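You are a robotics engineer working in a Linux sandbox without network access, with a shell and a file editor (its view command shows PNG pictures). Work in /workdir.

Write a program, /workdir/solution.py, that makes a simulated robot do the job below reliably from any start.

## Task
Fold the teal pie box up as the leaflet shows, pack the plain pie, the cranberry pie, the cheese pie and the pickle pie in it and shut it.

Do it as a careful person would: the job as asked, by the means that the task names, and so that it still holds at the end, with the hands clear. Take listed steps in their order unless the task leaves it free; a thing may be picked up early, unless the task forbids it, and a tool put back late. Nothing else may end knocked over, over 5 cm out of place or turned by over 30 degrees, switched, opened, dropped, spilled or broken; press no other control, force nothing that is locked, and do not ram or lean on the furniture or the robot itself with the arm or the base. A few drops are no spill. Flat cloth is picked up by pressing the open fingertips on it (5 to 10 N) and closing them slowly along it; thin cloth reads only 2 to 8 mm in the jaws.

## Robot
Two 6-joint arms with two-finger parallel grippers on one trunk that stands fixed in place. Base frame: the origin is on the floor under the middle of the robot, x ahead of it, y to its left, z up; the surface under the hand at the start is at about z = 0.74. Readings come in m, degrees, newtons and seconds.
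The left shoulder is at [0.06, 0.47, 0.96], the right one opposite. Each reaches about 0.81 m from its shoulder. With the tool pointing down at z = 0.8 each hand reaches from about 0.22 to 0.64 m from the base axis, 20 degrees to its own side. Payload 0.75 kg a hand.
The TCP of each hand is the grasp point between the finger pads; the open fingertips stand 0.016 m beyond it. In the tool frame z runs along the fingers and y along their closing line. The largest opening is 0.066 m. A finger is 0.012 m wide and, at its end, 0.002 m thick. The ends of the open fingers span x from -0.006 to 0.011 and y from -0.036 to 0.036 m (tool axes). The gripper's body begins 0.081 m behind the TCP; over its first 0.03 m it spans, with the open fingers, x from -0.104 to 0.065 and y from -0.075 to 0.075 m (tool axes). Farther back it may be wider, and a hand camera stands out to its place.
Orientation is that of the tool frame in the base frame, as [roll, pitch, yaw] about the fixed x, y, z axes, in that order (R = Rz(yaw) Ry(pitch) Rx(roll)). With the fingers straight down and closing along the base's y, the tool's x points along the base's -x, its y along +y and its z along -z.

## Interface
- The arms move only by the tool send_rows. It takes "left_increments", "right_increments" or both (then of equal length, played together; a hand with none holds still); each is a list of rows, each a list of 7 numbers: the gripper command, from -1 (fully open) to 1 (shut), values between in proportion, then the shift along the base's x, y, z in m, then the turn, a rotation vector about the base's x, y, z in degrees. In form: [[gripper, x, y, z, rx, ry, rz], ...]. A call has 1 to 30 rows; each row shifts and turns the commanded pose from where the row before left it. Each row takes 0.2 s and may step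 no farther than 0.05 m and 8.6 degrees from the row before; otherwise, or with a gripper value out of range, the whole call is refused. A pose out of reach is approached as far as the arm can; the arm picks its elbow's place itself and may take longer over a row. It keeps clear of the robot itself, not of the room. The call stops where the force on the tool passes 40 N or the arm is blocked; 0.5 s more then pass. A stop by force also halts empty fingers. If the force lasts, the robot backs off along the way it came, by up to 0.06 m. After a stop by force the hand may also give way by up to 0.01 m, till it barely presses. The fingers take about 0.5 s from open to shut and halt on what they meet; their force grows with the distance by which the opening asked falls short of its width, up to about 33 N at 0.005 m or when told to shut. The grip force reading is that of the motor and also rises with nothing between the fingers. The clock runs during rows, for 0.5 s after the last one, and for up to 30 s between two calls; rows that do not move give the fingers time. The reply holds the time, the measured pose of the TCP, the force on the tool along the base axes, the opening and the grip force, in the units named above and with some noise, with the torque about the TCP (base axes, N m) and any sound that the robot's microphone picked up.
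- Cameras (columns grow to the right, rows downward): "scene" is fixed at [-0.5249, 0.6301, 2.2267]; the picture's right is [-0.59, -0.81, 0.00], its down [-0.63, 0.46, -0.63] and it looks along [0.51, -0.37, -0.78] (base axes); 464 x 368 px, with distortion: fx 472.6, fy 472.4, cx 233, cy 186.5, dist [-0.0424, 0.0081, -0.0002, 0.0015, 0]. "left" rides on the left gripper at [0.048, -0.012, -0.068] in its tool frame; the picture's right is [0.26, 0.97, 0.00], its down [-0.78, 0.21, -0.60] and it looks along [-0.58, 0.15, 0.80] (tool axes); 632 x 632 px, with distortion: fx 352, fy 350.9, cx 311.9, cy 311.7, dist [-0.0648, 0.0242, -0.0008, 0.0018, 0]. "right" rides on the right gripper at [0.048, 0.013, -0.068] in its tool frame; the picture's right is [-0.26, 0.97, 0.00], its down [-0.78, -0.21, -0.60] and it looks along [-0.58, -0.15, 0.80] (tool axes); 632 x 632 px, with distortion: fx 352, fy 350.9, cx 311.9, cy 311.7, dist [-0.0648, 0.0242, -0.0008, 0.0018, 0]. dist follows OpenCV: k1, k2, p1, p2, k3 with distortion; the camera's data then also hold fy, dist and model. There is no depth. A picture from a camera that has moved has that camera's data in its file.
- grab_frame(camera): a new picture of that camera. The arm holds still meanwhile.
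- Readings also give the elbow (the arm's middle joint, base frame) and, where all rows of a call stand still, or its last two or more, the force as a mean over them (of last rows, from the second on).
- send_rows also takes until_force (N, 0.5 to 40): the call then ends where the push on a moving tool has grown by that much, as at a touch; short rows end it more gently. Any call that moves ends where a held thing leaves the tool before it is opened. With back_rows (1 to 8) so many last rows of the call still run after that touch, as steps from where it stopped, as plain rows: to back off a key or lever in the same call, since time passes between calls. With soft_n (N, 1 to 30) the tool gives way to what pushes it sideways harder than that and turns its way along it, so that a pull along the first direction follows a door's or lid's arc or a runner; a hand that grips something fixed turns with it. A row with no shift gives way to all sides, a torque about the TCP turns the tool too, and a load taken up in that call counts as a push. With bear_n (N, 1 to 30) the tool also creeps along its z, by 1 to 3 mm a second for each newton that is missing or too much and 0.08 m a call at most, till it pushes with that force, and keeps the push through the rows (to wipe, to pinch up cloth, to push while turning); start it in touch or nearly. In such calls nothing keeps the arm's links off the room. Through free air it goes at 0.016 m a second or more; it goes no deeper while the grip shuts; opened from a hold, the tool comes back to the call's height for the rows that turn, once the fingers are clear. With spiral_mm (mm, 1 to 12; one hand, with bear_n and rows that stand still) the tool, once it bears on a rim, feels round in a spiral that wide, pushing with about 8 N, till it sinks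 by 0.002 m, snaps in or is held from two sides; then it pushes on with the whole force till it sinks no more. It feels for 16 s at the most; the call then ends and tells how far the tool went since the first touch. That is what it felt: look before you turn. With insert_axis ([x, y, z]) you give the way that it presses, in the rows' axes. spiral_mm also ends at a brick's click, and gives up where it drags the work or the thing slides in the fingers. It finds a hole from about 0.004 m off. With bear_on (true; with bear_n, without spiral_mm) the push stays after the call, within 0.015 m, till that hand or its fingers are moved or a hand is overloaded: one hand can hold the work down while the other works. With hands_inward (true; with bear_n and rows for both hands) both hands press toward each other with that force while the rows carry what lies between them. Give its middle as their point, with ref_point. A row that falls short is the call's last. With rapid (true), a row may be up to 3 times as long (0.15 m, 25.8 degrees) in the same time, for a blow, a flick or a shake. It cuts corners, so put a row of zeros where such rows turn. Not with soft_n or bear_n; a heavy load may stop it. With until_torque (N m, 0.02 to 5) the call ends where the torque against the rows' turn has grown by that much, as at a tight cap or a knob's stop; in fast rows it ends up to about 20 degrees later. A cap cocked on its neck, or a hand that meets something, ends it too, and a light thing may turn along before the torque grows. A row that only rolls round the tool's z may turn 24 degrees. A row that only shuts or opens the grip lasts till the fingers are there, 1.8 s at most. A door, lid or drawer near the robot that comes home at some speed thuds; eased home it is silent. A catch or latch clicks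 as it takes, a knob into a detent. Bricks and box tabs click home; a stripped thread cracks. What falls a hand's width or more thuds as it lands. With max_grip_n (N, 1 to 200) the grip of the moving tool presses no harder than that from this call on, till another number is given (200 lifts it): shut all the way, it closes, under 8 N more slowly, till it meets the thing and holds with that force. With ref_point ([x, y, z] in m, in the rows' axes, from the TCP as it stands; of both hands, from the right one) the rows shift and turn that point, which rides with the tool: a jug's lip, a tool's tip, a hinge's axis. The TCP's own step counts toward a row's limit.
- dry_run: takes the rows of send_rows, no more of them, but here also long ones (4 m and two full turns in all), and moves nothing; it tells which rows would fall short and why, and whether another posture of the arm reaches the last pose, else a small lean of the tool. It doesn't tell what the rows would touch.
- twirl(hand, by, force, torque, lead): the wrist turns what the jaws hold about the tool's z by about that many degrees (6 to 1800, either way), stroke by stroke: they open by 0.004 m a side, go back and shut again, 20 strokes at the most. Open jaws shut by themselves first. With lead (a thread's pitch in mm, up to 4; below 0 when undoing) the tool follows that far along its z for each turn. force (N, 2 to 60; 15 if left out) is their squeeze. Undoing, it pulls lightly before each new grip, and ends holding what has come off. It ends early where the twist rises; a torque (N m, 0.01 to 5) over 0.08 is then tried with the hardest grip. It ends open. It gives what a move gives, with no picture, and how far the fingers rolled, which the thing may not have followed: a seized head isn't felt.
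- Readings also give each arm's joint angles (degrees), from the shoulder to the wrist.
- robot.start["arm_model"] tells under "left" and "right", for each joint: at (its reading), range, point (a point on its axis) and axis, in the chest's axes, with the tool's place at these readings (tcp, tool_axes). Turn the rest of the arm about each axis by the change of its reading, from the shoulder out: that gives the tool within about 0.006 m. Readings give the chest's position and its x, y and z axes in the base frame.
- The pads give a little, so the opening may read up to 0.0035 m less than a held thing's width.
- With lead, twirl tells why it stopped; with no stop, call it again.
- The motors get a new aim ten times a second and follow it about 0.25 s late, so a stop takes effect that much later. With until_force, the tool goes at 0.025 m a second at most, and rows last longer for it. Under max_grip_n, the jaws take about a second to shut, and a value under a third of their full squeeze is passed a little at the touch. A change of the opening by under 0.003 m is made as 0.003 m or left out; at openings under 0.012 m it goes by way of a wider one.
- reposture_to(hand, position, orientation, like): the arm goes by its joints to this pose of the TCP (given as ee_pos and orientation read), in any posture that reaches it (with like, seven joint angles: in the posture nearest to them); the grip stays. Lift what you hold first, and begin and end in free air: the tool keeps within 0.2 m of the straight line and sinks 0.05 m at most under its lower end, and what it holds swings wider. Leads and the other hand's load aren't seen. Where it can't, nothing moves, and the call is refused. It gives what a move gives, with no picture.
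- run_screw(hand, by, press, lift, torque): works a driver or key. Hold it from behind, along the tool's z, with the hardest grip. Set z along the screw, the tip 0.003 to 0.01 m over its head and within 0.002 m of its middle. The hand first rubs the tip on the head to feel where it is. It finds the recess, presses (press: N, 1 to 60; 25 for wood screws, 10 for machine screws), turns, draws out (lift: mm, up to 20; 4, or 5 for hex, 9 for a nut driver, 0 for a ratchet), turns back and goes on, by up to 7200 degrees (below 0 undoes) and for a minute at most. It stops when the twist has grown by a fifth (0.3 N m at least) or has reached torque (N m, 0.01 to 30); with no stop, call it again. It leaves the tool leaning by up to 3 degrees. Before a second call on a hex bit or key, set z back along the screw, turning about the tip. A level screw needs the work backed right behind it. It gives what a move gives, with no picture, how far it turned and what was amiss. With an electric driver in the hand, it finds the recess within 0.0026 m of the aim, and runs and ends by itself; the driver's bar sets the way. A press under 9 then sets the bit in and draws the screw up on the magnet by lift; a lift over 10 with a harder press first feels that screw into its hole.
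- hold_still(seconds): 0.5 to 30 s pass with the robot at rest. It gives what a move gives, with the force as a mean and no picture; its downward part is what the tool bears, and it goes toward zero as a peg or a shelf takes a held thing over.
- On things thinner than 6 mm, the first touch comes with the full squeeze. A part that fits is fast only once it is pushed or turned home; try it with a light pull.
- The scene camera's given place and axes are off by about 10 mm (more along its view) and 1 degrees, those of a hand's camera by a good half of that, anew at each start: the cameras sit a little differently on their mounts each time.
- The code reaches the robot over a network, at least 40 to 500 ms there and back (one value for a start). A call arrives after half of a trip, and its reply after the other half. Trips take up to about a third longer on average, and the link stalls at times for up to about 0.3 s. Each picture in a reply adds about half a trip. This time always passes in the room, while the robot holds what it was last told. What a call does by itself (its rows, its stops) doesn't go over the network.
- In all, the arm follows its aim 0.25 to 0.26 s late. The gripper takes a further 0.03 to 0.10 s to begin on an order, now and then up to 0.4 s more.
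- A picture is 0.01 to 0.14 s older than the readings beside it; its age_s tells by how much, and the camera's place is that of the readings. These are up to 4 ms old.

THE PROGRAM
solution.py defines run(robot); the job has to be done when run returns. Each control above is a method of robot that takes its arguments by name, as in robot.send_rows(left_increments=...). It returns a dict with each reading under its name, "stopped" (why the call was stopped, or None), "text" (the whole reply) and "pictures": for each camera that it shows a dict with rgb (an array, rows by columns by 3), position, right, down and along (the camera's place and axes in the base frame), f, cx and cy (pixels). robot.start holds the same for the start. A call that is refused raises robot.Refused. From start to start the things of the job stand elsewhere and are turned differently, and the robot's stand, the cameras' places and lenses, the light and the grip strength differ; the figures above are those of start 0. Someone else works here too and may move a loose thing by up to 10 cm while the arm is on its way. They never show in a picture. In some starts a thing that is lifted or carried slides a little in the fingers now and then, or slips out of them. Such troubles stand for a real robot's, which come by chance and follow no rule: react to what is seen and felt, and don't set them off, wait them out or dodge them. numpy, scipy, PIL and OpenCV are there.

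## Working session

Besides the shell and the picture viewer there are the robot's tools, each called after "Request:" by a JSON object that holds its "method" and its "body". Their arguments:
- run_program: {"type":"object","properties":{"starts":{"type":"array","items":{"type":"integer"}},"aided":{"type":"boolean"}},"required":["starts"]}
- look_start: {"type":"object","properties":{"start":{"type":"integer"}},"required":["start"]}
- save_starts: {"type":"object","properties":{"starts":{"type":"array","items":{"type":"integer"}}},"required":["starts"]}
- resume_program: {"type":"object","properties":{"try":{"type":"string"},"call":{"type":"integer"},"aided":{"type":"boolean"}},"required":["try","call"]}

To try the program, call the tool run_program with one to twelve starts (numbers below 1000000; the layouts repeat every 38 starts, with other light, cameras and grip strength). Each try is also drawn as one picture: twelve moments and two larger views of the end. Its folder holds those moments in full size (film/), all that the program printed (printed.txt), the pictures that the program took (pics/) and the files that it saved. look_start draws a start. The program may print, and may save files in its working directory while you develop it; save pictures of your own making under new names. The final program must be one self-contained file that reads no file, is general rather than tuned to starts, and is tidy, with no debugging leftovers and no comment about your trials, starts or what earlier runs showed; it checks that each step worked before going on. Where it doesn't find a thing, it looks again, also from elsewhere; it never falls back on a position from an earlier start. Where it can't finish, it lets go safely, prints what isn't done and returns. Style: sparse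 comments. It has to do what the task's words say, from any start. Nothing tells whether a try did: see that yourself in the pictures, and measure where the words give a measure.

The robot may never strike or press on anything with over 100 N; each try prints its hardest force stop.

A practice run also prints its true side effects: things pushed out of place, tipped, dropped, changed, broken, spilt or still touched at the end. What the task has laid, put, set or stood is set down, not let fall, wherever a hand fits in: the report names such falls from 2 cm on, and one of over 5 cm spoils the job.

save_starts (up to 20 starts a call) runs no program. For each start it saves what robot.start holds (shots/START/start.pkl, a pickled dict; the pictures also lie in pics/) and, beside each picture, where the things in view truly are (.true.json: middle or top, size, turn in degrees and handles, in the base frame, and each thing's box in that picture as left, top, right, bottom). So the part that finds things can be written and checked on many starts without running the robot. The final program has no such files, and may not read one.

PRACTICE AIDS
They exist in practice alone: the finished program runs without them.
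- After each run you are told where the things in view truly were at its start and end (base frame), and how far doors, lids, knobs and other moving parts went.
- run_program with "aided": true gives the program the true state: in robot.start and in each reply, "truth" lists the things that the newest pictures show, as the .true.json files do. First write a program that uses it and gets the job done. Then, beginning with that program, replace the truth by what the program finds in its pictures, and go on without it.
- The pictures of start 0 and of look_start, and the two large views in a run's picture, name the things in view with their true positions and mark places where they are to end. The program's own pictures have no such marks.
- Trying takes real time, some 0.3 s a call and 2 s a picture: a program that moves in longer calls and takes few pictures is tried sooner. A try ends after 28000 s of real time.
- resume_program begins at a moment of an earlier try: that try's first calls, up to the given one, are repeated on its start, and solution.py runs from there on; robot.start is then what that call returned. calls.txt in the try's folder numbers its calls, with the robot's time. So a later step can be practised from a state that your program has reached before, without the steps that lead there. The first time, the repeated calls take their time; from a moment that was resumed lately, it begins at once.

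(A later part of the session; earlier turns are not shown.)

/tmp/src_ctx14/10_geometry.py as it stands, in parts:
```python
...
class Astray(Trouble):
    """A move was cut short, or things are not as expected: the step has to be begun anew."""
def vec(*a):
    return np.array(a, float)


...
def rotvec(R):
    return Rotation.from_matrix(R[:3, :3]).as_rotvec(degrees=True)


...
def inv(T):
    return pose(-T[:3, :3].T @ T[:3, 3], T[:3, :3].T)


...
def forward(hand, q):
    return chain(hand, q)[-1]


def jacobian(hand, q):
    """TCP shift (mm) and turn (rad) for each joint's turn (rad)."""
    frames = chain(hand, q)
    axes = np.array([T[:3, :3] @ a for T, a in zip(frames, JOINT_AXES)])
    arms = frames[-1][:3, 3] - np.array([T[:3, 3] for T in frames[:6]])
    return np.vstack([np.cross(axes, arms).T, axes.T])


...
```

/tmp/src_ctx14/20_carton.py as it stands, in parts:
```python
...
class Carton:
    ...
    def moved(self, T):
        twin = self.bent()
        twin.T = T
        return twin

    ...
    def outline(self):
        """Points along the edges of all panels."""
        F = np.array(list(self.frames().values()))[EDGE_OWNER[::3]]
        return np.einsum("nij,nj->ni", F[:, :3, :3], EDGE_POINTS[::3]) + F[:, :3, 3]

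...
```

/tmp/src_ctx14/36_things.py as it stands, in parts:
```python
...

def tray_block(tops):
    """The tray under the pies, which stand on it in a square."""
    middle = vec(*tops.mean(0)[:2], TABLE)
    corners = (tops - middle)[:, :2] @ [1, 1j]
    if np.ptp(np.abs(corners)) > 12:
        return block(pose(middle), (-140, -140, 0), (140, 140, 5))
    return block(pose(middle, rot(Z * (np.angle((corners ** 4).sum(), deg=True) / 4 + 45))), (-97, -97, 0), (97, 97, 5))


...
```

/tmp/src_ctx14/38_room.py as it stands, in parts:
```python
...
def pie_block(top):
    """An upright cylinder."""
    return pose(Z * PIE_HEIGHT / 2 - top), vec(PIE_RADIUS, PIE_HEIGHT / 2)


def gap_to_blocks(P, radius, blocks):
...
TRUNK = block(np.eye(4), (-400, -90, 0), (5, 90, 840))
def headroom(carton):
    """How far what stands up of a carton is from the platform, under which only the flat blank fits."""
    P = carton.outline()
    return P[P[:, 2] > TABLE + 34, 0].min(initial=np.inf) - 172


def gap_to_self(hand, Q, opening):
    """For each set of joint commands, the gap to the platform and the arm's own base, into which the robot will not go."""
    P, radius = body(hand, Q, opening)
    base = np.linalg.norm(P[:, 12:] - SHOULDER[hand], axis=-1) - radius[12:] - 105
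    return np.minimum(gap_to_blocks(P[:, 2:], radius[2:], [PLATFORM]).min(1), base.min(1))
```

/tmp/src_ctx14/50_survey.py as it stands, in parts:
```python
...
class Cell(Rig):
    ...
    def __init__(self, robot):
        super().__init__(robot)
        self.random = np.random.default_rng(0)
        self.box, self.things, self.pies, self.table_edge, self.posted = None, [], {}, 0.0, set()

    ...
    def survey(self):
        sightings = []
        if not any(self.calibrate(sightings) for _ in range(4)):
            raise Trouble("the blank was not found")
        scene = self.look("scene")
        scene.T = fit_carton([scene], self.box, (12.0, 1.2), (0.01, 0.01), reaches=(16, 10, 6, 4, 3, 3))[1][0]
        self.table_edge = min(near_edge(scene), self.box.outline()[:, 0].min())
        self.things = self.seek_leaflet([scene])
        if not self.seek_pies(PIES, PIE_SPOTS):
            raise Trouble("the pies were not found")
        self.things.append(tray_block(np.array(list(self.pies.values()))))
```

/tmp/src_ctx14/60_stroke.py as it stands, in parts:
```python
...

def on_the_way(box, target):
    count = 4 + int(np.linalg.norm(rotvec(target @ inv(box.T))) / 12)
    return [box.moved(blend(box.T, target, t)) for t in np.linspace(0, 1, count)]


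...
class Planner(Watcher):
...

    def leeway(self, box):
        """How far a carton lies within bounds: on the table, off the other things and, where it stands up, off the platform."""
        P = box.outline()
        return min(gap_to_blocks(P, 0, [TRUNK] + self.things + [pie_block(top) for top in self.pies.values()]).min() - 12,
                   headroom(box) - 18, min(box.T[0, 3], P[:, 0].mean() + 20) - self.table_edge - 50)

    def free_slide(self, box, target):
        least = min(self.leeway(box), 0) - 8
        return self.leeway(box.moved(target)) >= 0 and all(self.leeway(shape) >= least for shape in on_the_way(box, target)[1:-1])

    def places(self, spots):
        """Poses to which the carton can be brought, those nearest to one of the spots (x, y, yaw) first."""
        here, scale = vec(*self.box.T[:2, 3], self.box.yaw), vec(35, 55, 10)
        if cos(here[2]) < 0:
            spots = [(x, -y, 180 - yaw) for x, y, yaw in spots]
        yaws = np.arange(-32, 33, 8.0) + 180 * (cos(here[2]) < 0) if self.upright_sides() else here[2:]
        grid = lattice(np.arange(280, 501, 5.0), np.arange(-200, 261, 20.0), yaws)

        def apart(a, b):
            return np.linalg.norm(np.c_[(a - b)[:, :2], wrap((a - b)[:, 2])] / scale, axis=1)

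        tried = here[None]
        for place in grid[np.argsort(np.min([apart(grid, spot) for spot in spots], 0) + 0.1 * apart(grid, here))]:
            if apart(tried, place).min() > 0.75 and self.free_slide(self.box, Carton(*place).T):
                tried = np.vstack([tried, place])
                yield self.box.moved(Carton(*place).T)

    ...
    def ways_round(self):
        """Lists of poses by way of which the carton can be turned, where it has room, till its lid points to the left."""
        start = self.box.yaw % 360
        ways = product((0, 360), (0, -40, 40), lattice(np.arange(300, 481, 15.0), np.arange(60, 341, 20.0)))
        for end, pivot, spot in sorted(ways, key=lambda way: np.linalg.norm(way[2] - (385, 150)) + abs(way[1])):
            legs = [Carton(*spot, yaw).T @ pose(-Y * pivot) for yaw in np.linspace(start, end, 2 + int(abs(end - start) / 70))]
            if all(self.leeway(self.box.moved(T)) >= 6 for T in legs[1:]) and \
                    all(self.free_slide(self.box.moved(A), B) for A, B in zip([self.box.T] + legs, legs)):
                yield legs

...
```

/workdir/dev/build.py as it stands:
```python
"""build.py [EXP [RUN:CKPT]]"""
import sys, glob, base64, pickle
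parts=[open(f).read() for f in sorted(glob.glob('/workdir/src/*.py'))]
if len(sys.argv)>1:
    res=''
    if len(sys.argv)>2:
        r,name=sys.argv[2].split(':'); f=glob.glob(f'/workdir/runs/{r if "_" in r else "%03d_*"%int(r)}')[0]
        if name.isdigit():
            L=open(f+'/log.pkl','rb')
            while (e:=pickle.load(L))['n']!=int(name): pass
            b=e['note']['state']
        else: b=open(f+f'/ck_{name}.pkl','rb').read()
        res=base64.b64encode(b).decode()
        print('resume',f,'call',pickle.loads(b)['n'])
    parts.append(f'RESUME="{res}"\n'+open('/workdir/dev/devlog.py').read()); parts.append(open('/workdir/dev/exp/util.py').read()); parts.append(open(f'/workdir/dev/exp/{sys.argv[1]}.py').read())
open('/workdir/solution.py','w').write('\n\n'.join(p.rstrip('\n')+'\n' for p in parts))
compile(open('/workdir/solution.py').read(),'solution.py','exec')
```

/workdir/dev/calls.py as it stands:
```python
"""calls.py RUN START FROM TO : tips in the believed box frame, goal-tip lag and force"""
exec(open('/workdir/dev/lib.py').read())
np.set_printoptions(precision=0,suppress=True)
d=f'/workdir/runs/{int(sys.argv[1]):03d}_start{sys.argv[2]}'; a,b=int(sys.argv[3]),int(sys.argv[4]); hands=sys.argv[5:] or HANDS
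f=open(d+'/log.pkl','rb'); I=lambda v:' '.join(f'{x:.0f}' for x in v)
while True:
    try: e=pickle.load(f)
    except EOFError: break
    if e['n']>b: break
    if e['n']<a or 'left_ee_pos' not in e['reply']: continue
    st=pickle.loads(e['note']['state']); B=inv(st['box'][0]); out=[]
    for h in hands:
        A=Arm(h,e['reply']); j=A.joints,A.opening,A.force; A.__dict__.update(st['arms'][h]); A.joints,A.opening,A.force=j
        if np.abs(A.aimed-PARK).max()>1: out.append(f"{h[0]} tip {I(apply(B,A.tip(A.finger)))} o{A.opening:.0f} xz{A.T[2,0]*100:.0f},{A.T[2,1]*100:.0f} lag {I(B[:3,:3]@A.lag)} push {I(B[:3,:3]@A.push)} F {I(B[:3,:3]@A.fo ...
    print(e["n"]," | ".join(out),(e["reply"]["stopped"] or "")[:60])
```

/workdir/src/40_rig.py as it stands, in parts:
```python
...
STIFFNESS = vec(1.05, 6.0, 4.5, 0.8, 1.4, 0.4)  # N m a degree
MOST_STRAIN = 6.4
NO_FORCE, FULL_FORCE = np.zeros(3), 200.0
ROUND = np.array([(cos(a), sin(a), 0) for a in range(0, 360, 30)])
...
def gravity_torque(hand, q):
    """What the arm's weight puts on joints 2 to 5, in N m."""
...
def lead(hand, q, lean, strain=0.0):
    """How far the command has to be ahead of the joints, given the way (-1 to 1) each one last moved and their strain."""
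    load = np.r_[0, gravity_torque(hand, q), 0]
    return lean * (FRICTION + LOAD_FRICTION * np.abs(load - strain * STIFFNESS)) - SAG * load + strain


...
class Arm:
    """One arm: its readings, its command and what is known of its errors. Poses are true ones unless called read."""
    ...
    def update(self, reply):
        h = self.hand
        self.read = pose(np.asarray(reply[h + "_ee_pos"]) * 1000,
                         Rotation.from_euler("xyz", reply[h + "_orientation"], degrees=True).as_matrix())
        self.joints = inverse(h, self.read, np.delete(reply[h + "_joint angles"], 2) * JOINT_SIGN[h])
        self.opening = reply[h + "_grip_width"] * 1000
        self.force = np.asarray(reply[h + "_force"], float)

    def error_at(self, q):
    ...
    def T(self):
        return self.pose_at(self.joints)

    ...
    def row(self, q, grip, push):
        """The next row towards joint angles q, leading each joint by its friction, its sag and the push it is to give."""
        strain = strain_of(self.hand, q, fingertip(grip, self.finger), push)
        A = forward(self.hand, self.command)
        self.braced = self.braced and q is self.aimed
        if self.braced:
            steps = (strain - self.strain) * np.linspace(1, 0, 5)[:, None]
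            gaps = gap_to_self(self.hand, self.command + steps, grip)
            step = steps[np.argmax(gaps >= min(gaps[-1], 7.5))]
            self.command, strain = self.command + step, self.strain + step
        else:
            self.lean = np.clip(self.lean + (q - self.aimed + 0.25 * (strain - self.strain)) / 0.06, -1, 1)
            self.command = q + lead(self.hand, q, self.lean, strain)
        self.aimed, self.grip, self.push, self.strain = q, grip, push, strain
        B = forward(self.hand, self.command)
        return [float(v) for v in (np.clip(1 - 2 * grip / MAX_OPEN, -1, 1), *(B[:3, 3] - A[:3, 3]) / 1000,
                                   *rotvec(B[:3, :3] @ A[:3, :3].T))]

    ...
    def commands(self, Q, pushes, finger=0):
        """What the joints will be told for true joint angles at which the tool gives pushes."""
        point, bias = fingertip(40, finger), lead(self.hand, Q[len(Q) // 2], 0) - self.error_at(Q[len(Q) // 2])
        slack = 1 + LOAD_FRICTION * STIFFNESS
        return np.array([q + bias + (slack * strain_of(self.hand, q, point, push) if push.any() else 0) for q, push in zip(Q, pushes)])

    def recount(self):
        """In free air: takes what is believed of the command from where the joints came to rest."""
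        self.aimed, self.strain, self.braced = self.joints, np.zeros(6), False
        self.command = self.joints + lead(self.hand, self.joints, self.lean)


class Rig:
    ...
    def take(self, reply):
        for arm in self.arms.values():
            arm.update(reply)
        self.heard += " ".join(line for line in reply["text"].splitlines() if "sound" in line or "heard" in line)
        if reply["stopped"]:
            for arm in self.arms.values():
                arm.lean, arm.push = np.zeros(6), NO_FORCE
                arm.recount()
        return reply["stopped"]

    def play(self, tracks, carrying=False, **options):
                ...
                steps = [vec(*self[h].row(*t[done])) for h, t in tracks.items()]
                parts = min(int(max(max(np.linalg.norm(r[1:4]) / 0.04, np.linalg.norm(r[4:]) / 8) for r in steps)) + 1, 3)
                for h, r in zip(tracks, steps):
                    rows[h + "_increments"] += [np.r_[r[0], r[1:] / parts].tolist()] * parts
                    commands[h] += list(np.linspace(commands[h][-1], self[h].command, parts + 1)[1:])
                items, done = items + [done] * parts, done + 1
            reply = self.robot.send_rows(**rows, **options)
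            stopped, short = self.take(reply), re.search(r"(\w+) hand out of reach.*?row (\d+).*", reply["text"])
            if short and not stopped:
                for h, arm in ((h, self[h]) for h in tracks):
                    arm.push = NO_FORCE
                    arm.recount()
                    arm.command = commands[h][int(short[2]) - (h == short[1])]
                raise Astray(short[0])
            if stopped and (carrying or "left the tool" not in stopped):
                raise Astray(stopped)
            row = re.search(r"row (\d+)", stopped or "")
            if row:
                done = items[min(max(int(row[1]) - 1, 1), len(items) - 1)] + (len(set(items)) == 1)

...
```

```bash
cd /workdir && python3 - <<'E'
p='src/40_rig.py'; s=open(p).read()
def rep(a,b):
    global s
    assert s.count(a)==1,a
    s=s.replace(a,b)
rep('''MOST_STRAIN = 6.4
''','''READ_GIVE, READ_SAG = vec(0.74, 0.21, 0.2, 0.8, 0.31, 3.9), vec(0, 0.11, 0.12, 0.47, 0.22, 0)  # degrees a N m of the readings
MOST_STRAIN = 6.4
''')
rep('''        self.force = np.asarray(reply[h + "_force"], float)
''','''        self.force, self.moment = (np.asarray(reply[h + name], float) for name in ("_force", "_moment"))

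    @property
    def felt(self):
        """The joints' command, as far as the readings of force and torque tell it."""
        torque = jacobian(self.hand, self.joints).T @ np.r_[self.force / 1000, self.moment]
        return self.joints - READ_GIVE * torque - READ_SAG * np.r_[0, gravity_torque(self.hand, self.joints), 0]
''')
old=s[s.index("        A = forward(self.hand, self.command)\n        self.braced = self.braced"):s.index("        return [float(v) for v in (np.clip(1 - 2 * grip")]
rep(old,'''        self.braced = self.braced and q is self.aimed
        if not self.braced:
            self.lean = np.clip(self.lean + (q - self.aimed + 0.25 * (strain - self.strain)) / 0.06, -1, 1)
        wanted = self.command + strain - self.strain if self.braced else q + lead(self.hand, q, self.lean, strain)
        way = np.linspace(wanted, self.command, 5)
        gaps = gap_to_self(self.hand, way, grip)
        self.command = way[np.argmax(gaps >= min(gaps[-1], 6.8))]
        self.aimed, self.grip, self.push, self.strain = q, grip, push, strain + self.command - wanted
        A, B = forward(self.hand, way[-1]), forward(self.hand, self.command)
''')
rep('''        if reply["stopped"]:
            for arm in self.arms.values():
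                arm.lean, arm.push = np.zeros(6), NO_FORCE
                arm.recount()
        return reply["stopped"]
''','''        if reply["stopped"]:
            for arm in self.arms.values():
                arm.lean = np.zeros(6)
                arm.recount()
        return reply["stopped"]
''')
rep('''        self.aimed, self.strain, self.braced = self.joints, np.zeros(6), False
''','''        self.aimed, self.push, self.strain, self.braced = self.joints, NO_FORCE, np.zeros(6), False
''')
old=s[s.index("            if short and not stopped:"):s.index("            if stopped and (carrying")]
rep(old,'''            if not stopped:
                told = {h: commands[h][int(short[2]) - (h == short[1]) if short else -1] for h in tracks}
                lost = [h for h in tracks if np.abs(told[h] - self[h].felt)[:3].max() > 3.4]
                if short or lost:
                    for h in tracks:
                        self[h].recount()
                        self[h].command = self[h].felt if lost else told[h]
                    raise Astray(short[0] if short else f"the {lost[0]} arm is not doing as it was told")
''')
open(p,'w').write(s)

p='src/36_things.py'; s=open(p).read()
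rep('def tray_block(tops):','def tray_block(tops, height):')
rep('(-140, -140, 0), (140, 140, 5))','(-140, -140, -height), (140, 140, height))')
rep('(-97, -97, 0), (97, 97, 5))','(-97, -97, -height), (97, 97, height))')
open(p,'w').write(s)

p='src/50_survey.py'; s=open(p).read()
rep('self.box, self.things, self.pies, self.table_edge, self.posted = None, [], {}, 0.0, set()','self.box, self.things, self.bounds, self.pies, self.table_edge, self.posted = None, [], [], {}, 0.0, set()')
rep('''        self.things.append(tray_block(np.array(list(self.pies.values()))))''','''        tops = np.array(list(self.pies.values()))
        self.bounds = [TRUNK, *self.things, tray_block(tops, 100)]
        self.things.append(tray_block(tops, 5))''')
open(p,'w').write(s)

p='src/60_stroke.py'; s=open(p).read()
old=s[s.index("    def leeway(self, box):"):s.index("    def places(self, spots):")]
rep(old,'''    def leeway(self, box):
        """How far a carton lies within each bound: off the other things, on the table and, where it stands up, off the platform."""
        P = box.outline()
        gaps = [gap_to_blocks(P, 12, [thing]).min() for thing in self.bounds + [pie_block(top) for top in self.pies.values()]]
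        return vec(*gaps, min(box.T[0, 3], P[:, 0].mean() + 20) - self.table_edge - 50, min(headroom(box) - 18, 100))

    def free_slide(self, box, target):
        if self.leeway(box.moved(target)).min() < 0:
            return False
        least = np.minimum(self.leeway(box) - 2, -5)
        return all((self.leeway(shape) >= least).all() for shape in on_the_way(box, target, 3)[1:-1])

''')
rep('''def on_the_way(box, target):
    count = 4 + int(np.linalg.norm(rotvec(target @ inv(box.T))) / 12)
''','''def on_the_way(box, target, density=1):
    count = density * (4 + int(np.linalg.norm(rotvec(target @ inv(box.T))) / 12))
''')
rep("if all(self.leeway(self.box.moved(T)) >= 6 for T in legs[1:])","if all(self.leeway(self.box.moved(T)).min() >= 6 for T in legs[1:])")
open(p,'w').write(s)
E
grep -n "leeway\|tray_block\|recount" -r src dev/*.py dev/exp/util.py | cut -c1-160; cat dev/dry.py; python3 dev/calls.py 79 60 430 438
```

```text
src/40_rig.py:139:    def recount(self):
src/40_rig.py:163:                arm.recount()
src/40_rig.py:191:                        self[h].recount()
src/60_stroke.py:352:    def leeway(self, box):
src/60_stroke.py:359:        if self.leeway(box.moved(target)).min() < 0:
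src/60_stroke.py:361:        least = np.minimum(self.leeway(box) - 2, -5)
src/60_stroke.py:362:        return all((self.leeway(shape) >= least).all() for shape in on_the_way(box, target, 3)[1:-1])
src/60_stroke.py:406:            if all(self.leeway(self.box.moved(T)).min() >= 6 for T in legs[1:]) and \
src/50_survey.py:82:            arm.recount()
src/50_survey.py:231:        self.bounds = [TRUNK, *self.things, tray_block(tops, 100)]
src/50_survey.py:232:        self.things.append(tray_block(tops, 5))
src/36_things.py:61:def tray_block(tops, height):
dev/dry.py:10:        c.pies=dict(zip(PIES,tops)); c.things.append(tray_block(np.array(tops))); c.table_edge=min(c.box.outline()[:,0].min(),min(p[0] for p in to
"""dry.py LAYOUTS... : plans the whole job without a robot (env FROM=step resumes the cached state)"""
exec(open('/workdir/dev/lib.py').read())
import time
LAY=pickle.load(open('/workdir/dev/layouts.pkl','rb'))
class R: start=pickle.load(open(f'/workdir/shots/27/start.pkl','rb')); Refused=Exception
class Dry(Job):
    def survey(c):
        b,l,t=LAY[c.k]; c.box=Carton(*b); c.things=leaflet_blocks(pose((l[0],l[1],TABLE),rot(Z*l[2])))
        tops=[vec(t[0],t[1],PIE_TOP)+rot(Z*(t[2]+a))@vec(62,0,0) for a in (45,135,225,315)]
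        c.pies=dict(zip(PIES,tops)); c.things.append(tray_block(np.array(tops))); c.table_edge=min(c.box.outline()[:,0].min(),min(p[0] for p in tops)-50)
        for h in HANDS: c[h].aimed=PARK.copy()
    def did(c,tag,plan,**ang):
        c.out.append(f'{tag}{plan.cost:.1f}{plan.hand[0]}'); c.box=c.box.bent(ang); return plan.hand
    def inspect(c,*a): pass
    back_off=park=let_go=seek_pies=inspect
    def recover(c,d): raise Trouble('no plan')
    def nip(c,p):
        s=p.stops(c.box)[-1].box.angles; k=max(CREASES,key=lambda n:s[n]-c.box.angles[n])
        return c.did('n',p,**({k:11} if 'side' in k else dict(front=3,ridge=18) if k in('front','ridge','inner') else dict(lid=11)))
    def hook(c,p,sec):
        s=p.stops(c.box)[-1].box.angles; k=max(CREASES,key=lambda n:s[n]-c.box.angles[n])
        return c.did('h',p,**({k:90,'fear'+k[-1]:-40,'bear'+k[-1]:-40} if 'side' in k else dict(front=48,ridge=27,inner=2)))
    def prop(c,p): return c.did('P',p,front=16)
    def sweep(c,p,sec):
        s=p.stops(c.box)[-1].box.angles; k=max(CREASES,key=lambda n:s[n]-c.box.angles[n]); return c.did('e',p,**{k:80})
    def roll(c,p): c.fixed={'ridge','inner'}; return c.did('R',p,**LOCKED)
    def play_plan(c,p,peak=0,sec=0):
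        b=p.stops(c.box)[-1].box; s=b.angles
        if peak==0: c.box=b; c.out.append(f'[{p.hand[0]}>{b.T[0,3]:.0f},{b.T[1,3]:.0f},{b.yaw:.0f}]'); return p.hand
        if sec==30: return c.did('U',p,back=43,lid=16)
        k=max(CREASES,key=lambda n:s[n]-c.box.angles[n]); return c.did('c' if sec==10 else 'b',p,**{k:96 if sec==10 else 58 if k=='flap' else 70})
    def pack(c,kind,slot):
        p=c.situate(lambda: c.plan_carry(kind, slot), c.packing_spots, np.inf)
        c.did('p',p); c.pies[kind]=c.box.at(*slot); c.stow(kind)
    def shut(c,p): return c.did('S',p,back=90,lid=90)
def make(k):
    c=Dry(R()); c.k=k; c.out=[]; return c
def load(k,i):
    c=make(k); T,a,c.pies,c.things,c.table_edge,c.fixed,cg=pickle.load(open(f'/tmp/dry_{k}_{i}.pkl','rb')); c.box=Carton(0,0,0,a); c.box.T=T; c.box.cargo=cg
    for h in HANDS: c[h].aimed=PARK.copy()
    return c
if __name__=='__main__':
    first,last=int(os.environ.get('FROM',0)),int(os.environ.get('TO',99))
    for k in map(int,sys.argv[1:]):
        if first and not os.path.exists(f'/tmp/dry_{k}_{first-1}.pkl'): continue
        c=load(k,first-1) if first else make(k); t=time.time()
        for i,(name,step) in list(enumerate(c.steps()))[first:last+1]:
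            try: step()
            except Trouble as e: c.out.append(f'FAIL {i} {e}'); break
            pickle.dump((c.box.T,c.box.angles,c.pies,c.things,c.table_edge,c.fixed,c.box.cargo),open(f'/tmp/dry_{k}_{i}.pkl','wb'))
        print(k,np.round(LAY[k][0]).astype(int),' '.join(c.out),f'{time.time()-t:.0f}s',flush=True)
430 l tip -52 -90 176 o66 xz9,57 lag 1 -2 1 push 0 0 0 F -3 -1 0 
431 l tip -86 31 65 o26 xz-0,-0 lag -1 -1 2 push 0 0 0 F -9 0 -2 
433 l tip -85 32 66 o26 xz-0,-0 lag -1 -2 1 push 0 0 0 F 1 -0 -2 
434 l tip -86 31 21 o2 xz-0,-0 lag -0 -1 1 push 0 0 0 F -0 0 5 
435 l tip -36 45 40 o2 xz-7,-5 lag 36 52 -15 push 0 0 0 F 6 -1 0 stopped in row 27 (left hand): the arm was blocked; the comm
436 l tip -32 46 85 o20 xz-6,-4 lag -0 -0 5 push 0 0 0 F 0 1 -3 
437 l tip -33 46 86 o20 xz-7,-4 lag 2 -1 4 push 0 0 0 F -3 0 -1 
438 l tip 108 100 138 o66 xz-18,44 lag -0 0 4 push 0 0 0 F -4 2 -1 
```

```bash
cd /workdir && python3 - <<'E'
p='dev/dry.py'; s=open(p).read()
s=s.replace("c.things.append(tray_block(np.array(tops)));","c.bounds=[TRUNK,*c.things,tray_block(np.array(tops),100)]; c.things.append(tray_block(np.array(tops),5));")
s=s.replace("T,a,c.pies,c.things,c.table_edge","T,a,c.pies,c.things,c.bounds,c.table_edge").replace("c.pies,c.things,c.table_edge,c.fixed,c.box.cargo","c.pies,c.things,c.bounds,c.table_edge,c.fixed,c.box.cargo")
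open(p,'w').write(s)
E
export OMP_NUM_THREADS=1 OPENBLAS_NUM_THREADS=1; (TO=3 timeout 560 python3 dev/dry.py 17 22 $(seq 0 2 36 | grep -v '^22$') > /tmp/dryA.txt 2>&1 &) ; TO=3 timeout 560 python3 dev/dry.py $(seq 1 2 37 | grep -v '^17$') > /tmp/dryB.txt 2>&1; sleep 5; cat /tmp/dryA.txt /tmp/dryB.txt | cut -c1-230
```

```text
17 [479 143   9] [l>315,160,9] n1.7l h1.5l [l>425,160,24] n1.6r h2.0r [l>410,140,-16] e1.8r [l>410,140,-8] e1.4r P1.0r h1.1r [l>355,100,-0] R1.5r 89s
22 [368 179 159] [l>315,140,159] n1.9l h2.0r [l>350,120,148] n2.3l h2.7l e1.2l e1.3l [l>355,160,156] P1.4l h1.0l R1.0l 96s
0 [440 121  34] [l>330,100,34] n1.8l h1.2l n1.8r [l>430,80,32] h1.7r [l>385,40,0] e1.3r e1.3r P0.9r h0.8r R1.0r 69s
2 [469  39   8] [l>350,120,8] n1.8l h1.7l [l>430,80,32] n1.6r h1.7r [l>385,60,-8] e1.1r e1.8r P1.2r h0.9r R1.1r 58s
4 [390 180 -23] [l>290,140,-23] n2.2l h1.9r [l>430,140,24] n1.6r h2.2r [l>355,140,-8] e1.6r [l>380,140,-0] e1.5r P0.9r h0.9r [l>355,80,-0] R1.2r 123s
1 [443 139   9] [l>340,100,9] n1.7l h1.5l [l>425,120,24] n1.6r h2.3r [l>385,100,-8] e1.5r [l>385,100,-0] e1.3r P0.9r h0.8r [l>365,60,-0] R1.0r 75s
3 [469  91 -16] [l>375,-20,-16] n2.5r h1.6r [l>430,60,24] n1.8r [l>440,100,32] h1.8r [l>385,40,-0] e1.3r e1.3r P0.9r h0.8r R1.0r 147s
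5 [388 124 -15] [l>310,120,-15] n2.0l h2.1l [l>405,80,32] n1.5r h2.0r [l>385,40,-0] e1.3r e1.3r P1.1r h0.8r R1.0r 99s
7 [350  91 -20] [l>285,100,-20] n2.1l h1.8r [l>375,60,-8] n2.7l h4.3l [l>350,40,-8] e0.9r [l>375,40,-0] e1.4r P0.9r h0.7r R0.9r 125s
9 [398 137  20] [l>315,100,20] n1.8l h1.3l [l>425,100,32] n1.7r h1.6r [l>385,80,-8] e1.2r [l>385,80,-0] e1.2r [l>355,80,-0] P1.1r h0.7r R1.2r 79s
```

```bash
cd /workdir && export OMP_NUM_THREADS=1 OPENBLAS_NUM_THREADS=1; (TO=3 nohup python3 dev/dry.py 24 8 30 37 11 6 10 12 13 14 15 16 18 19 20 21 23 25 26 27 28 29 31 32 33 34 35 36 > /tmp/dryA.txt 2>&1 &) ; python3 dev/calls.py 79 60 148 155; python3 dev/calls.py 79 60 192 200;  python3 dev/calls.py 79 60 247 262; python3 dev/calls.py 79 39 108 116; python3 dev/calls.py 79 38 298 304;
```

```text
148 l tip 124 4 43 o44 xz63,-23 lag -2 -0 2 push 0 0 0 F 1 0 -1 | r tip 22 1 43 o66 xz-44,-0 lag 1 -4 7 push 0 0 0 F 0 6 1 
150 l tip 127 5 43 o44 xz63,-23 lag -2 -1 2 push 0 0 0 F 0 1 -1 | r tip -12 -4 5 o66 xz-45,0 lag 2 -0 -0 push 0 0 -22 F 1 -14 19 
152 l tip 142 3 5 o44 xz63,-23 lag -2 0 -1 push 0 0 -3 F 10 -7 22 | r tip -12 -7 5 o66 xz-45,-0 lag 2 -1 -0 push 0 0 -22 F 2 -9 26 
153 l tip 141 3 5 o46 xz64,-20 lag -8 1 -1 push -1 -0 -2 F 19 -8 27 | r tip -12 -7 5 o66 xz-45,-0 lag 2 -1 -0 push 1 0 -22 F 0 -15 27 
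154 l tip 138 2 5 o47 xz63,-21 lag -4 1 -2 push -16 -0 -2 F -2 -0 -1 | r tip -12 -6 5 o66 xz-44,0 lag 2 -2 -1 push 8 0 -22 F 0 1 5 stopped in row 3 (left hand): the force on the tool passed i
155 l tip 159 -28 39 o65 xz64,-20 lag -3 -1 1 push 0 0 0 F -4 -0 -4 | r tip -12 -5 5 o66 xz-45,-0 lag 0 -1 0 push 0 0 -22 F 0 -11 20 
192 l tip 166 -47 121 o66 xz-19,-65 lag 0 -0 -1 push 0 0 0 F 1 0 2 | r tip -9 -25 48 o66 xz-56,-0 lag 0 -3 3 push 0 0 0 F -1 -2 -4 
193 l tip 166 -48 121 o66 xz-19,-65 lag 0 -0 -1 push 0 0 0 F 1 0 1 | r tip -9 -27 51 o66 xz-58,-0 lag -1 -1 -0 push 0 0 0 F 0 -10 -3 
194 l tip 115 -61 54 o44 xz45,-49 lag -1 -0 -0 push 0 0 0 F 3 -1 3 | r tip -10 -29 53 o66 xz-59,-0 lag -0 -0 -2 push 0 0 0 F 0 2 -1 
196 l tip 113 -64 54 o44 xz45,-49 lag 1 0 -1 push 0 0 0 F -1 -0 -0 | r tip -11 -26 6 o66 xz-58,-0 lag 1 -3 -1 push 0 0 -22 F 1 -17 18 
198 l tip 140 -62 4 o44 xz45,-49 lag -3 2 -1 push 0 0 -3 F 15 -7 24 | r tip -11 -27 6 o66 xz-58,0 lag 1 -4 -0 push 0 0 -22 F 1 -16 25 
199 l tip 140 -62 5 o44 xz47,-46 lag -10 2 -1 push -2 0 -3 F 4 -1 7 | r tip -11 -27 6 o66 xz-58,0 lag 1 -4 -1 push 1 -0 -22 F -0 3 5 stopped in row 2 (left hand): the force on the tool passed i
200 l tip 160 -86 41 o44 xz47,-46 lag 1 -1 1 push 0 0 0 F -3 -0 -4 | r tip -11 -27 6 o66 xz-57,-0 lag 0 -0 0 push 0 0 -22 F 1 -14 21 
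247 l tip 161 -88 103 o66 xz82,-11 lag 1 0 0 push 0 0 0 F -0 0 -0 | r tip -9 -55 56 o66 xz-59,0 lag -4 1 -3 push 0 0 0 F -0 1 2 
248 l tip 161 -88 103 o66 xz82,-11 lag 1 0 0 push 0 0 0 F -0 0 -1 | r tip -8 -55 54 o66 xz-59,1 lag -2 1 -3 push 0 0 0 F -0 10 0 
249 l tip 161 -88 103 o66 xz82,-11 lag 1 0 0 push 0 0 0 F -1 -0 -1 | r tip -11 -54 51 o66 xz-59,-1 lag 1 0 -1 push 0 0 0 F 0 0 1 
250 l tip 145 -61 36 o44 xz63,-24 lag 1 1 0 push 0 0 0 F -1 0 1 | r tip -10 -53 50 o66 xz-59,-0 lag 0 -1 0 push 0 0 0 F -0 -2 -0 
252 l tip 147 -62 35 o44 xz63,-23 lag -0 1 1 push 0 0 0 F -0 -1 -3 | r tip -11 -53 6 o66 xz-58,0 lag 1 -1 -1 push 0 0 -22 F 1 -13 19 
254 l tip 141 -61 5 o44 xz63,-23 lag -2 1 -1 push 0 0 -3 F 10 -5 16 | r tip -12 -54 6 o66 xz-58,-0 lag 2 -2 -0 push 0 0 -22 F 2 -23 26 
255 l tip 140 -61 5 o46 xz63,-21 lag -8 1 -1 push -2 0 -3 F 22 -7 24 | r tip -12 -53 6 o66 xz-58,0 lag 1 -3 -0 push 1 -0 -22 F 0 -14 25 
256 l tip 131 -61 6 o46 xz62,-24 lag -1 2 -1 push -5 0 1 F 12 -4 2 | r tip -11 -53 6 o66 xz-58,-0 lag 1 -3 -0 push 2 -0 -22 F -2 -16 27 
257 l tip 131 -61 7 o46 xz62,-23 lag -2 2 3 push -8 0 0 F 14 -1 -3 | r tip -12 -53 6 o66 xz-58,-0 lag 2 -3 -1 push 4 -0 -22 F -4 -7 27 
258 l tip 127 -61 18 o46 xz62,-23 lag -4 1 4 push -8 0 1 F 15 -3 -3 | r tip -12 -52 6 o66 xz-57,-0 lag 2 -4 -1 push 4 -0 -22 F -5 -1 26 
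259 l tip 120 -61 28 o46 xz62,-23 lag -6 1 2 push -6 -0 1 F 22 -6 5 | r tip -13 -51 6 o66 xz-57,-0 lag 3 -4 -1 push 3 0 -22 F -3 -7 30 
260 l tip 98 -61 34 o45 xz63,-24 lag 3 1 1 push -6 0 1 F 10 -0 4 | r tip -13 -52 6 o66 xz-57,-0 lag 3 -4 -0 push 3 -0 -22 F -3 -1 32 
261 l tip 91 -61 33 o45 xz63,-24 lag 5 1 -0 push -6 -0 2 F 10 0 5 | r tip -13 -52 6 o66 xz-57,-0 lag 3 -4 -1 push 3 0 -22 F -3 3 31 
262 l tip 87 -61 33 o45 xz63,-24 lag 4 1 1 push -6 0 0 F 9 0 2 | r tip -13 -51 6 o66 xz-57,-0 lag 3 -4 -1 push 3 -0 -22 F -3 -3 31 
108 l tip 10 -54 48 o66 xz31,-0 lag -1 -0 1 push 0 0 0 F -3 6 2 
109 l tip 9 -55 49 o66 xz32,-0 lag -1 1 0 push 0 0 0 F 2 -4 -1 | r tip -123 -64 45 o44 xz9,-35 lag 1 -1 0 push 0 0 0 F -4 -5 0 
111 l tip 9 -54 6 o66 xz31,-0 lag -1 -0 -2 push 0 0 -22 F 0 -3 18 | r tip -125 -65 45 o44 xz9,-35 lag 1 -1 0 push 0 0 0 F 3 1 -1 
113 l tip 8 -53 6 o65 xz31,-0 lag -1 -1 -2 push 0 0 -22 F 4 -10 26 | r tip -140 -61 1 o44 xz9,-35 lag 1 -1 -0 push 0 0 -3 F -4 -4 8 
114 l tip 8 -53 6 o65 xz31,-0 lag -1 -1 -2 push -0 0 -22 F 4 -9 28 | r tip -134 -61 2 o44 xz9,-34 lag 2 -2 -0 push 1 -0 -2 F -7 -4 4 
115 l tip 8 -51 6 o66 xz30,-0 lag -0 -3 -2 push -8 0 -22 F 1 -2 0 | r tip -130 -60 2 o44 xz10,-35 lag -2 -2 -1 push 16 -0 -2 F -2 -3 0 stopped in row 3 (left hand): the force on the tool passed i
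116 l tip 8 -50 6 o66 xz30,-0 lag -0 -1 1 push 0 0 -22 F 4 -8 20 | r tip -150 -54 44 o44 xz10,-35 lag 3 0 5 push 0 0 0 F 6 5 -2 
298 l tip 1 45 5 o66 xz45,-1 lag 0 -1 -1 push 0 0 -22 F 2 -3 22 | r tip -0 -63 31 o30 xz1,-17 lag 0 -1 -3 push 0 0 -5 F -2 -3 8 
299 l tip 1 45 5 o66 xz45,-1 lag 0 -1 -0 push 0 0 -22 F 3 -3 25 | r tip 0 -66 23 o27 xz-0,-11 lag -0 -1 -2 push 0 0 -4 F -3 -4 7 
300 l tip 1 45 5 o66 xz45,-1 lag 0 -1 -0 push 0 0 -22 F 3 -3 24 | r tip 2 -68 15 o25 xz0,-1 lag -2 -1 -3 push 0 0 0 F -5 -8 6 
301 l tip 1 45 5 o66 xz45,-1 lag 0 -1 -1 push 0 0 -22 F 2 -2 25 | r tip 2 -71 15 o21 xz1,-1 lag -2 -2 -5 push 0 0 0 F 6 7 1 
302 l tip 1 45 5 o66 xz45,-1 lag 0 -1 -1 push 0 0 -22 F 2 -4 23 | r tip 1 -74 15 o18 xz1,-2 lag -1 -5 -4 push 0 0 0 F 6 11 -2 
303 l tip 1 45 6 o66 xz45,-1 lag -0 -1 -1 push 0 0 -22 F -1 1 0 | r tip 1 -79 14 o13 xz1,-1 lag -1 -3 -3 push 0 0 0 F -1 -1 6 stopped in row 4 (left hand): the force on the tool passed i
304 l tip 1 46 5 o66 xz45,-1 lag -0 -0 1 push 0 0 -22 F 7 -8 20 | r tip -0 -69 62 o31 xz1,-1 lag 0 -1 3 push 0 0 0 F 2 1 -3 
```

```bash
cd /workdir && python3 dev/build.py full
cat /tmp/dryA.txt | cut -c1-200
```

```text
(no output)
```

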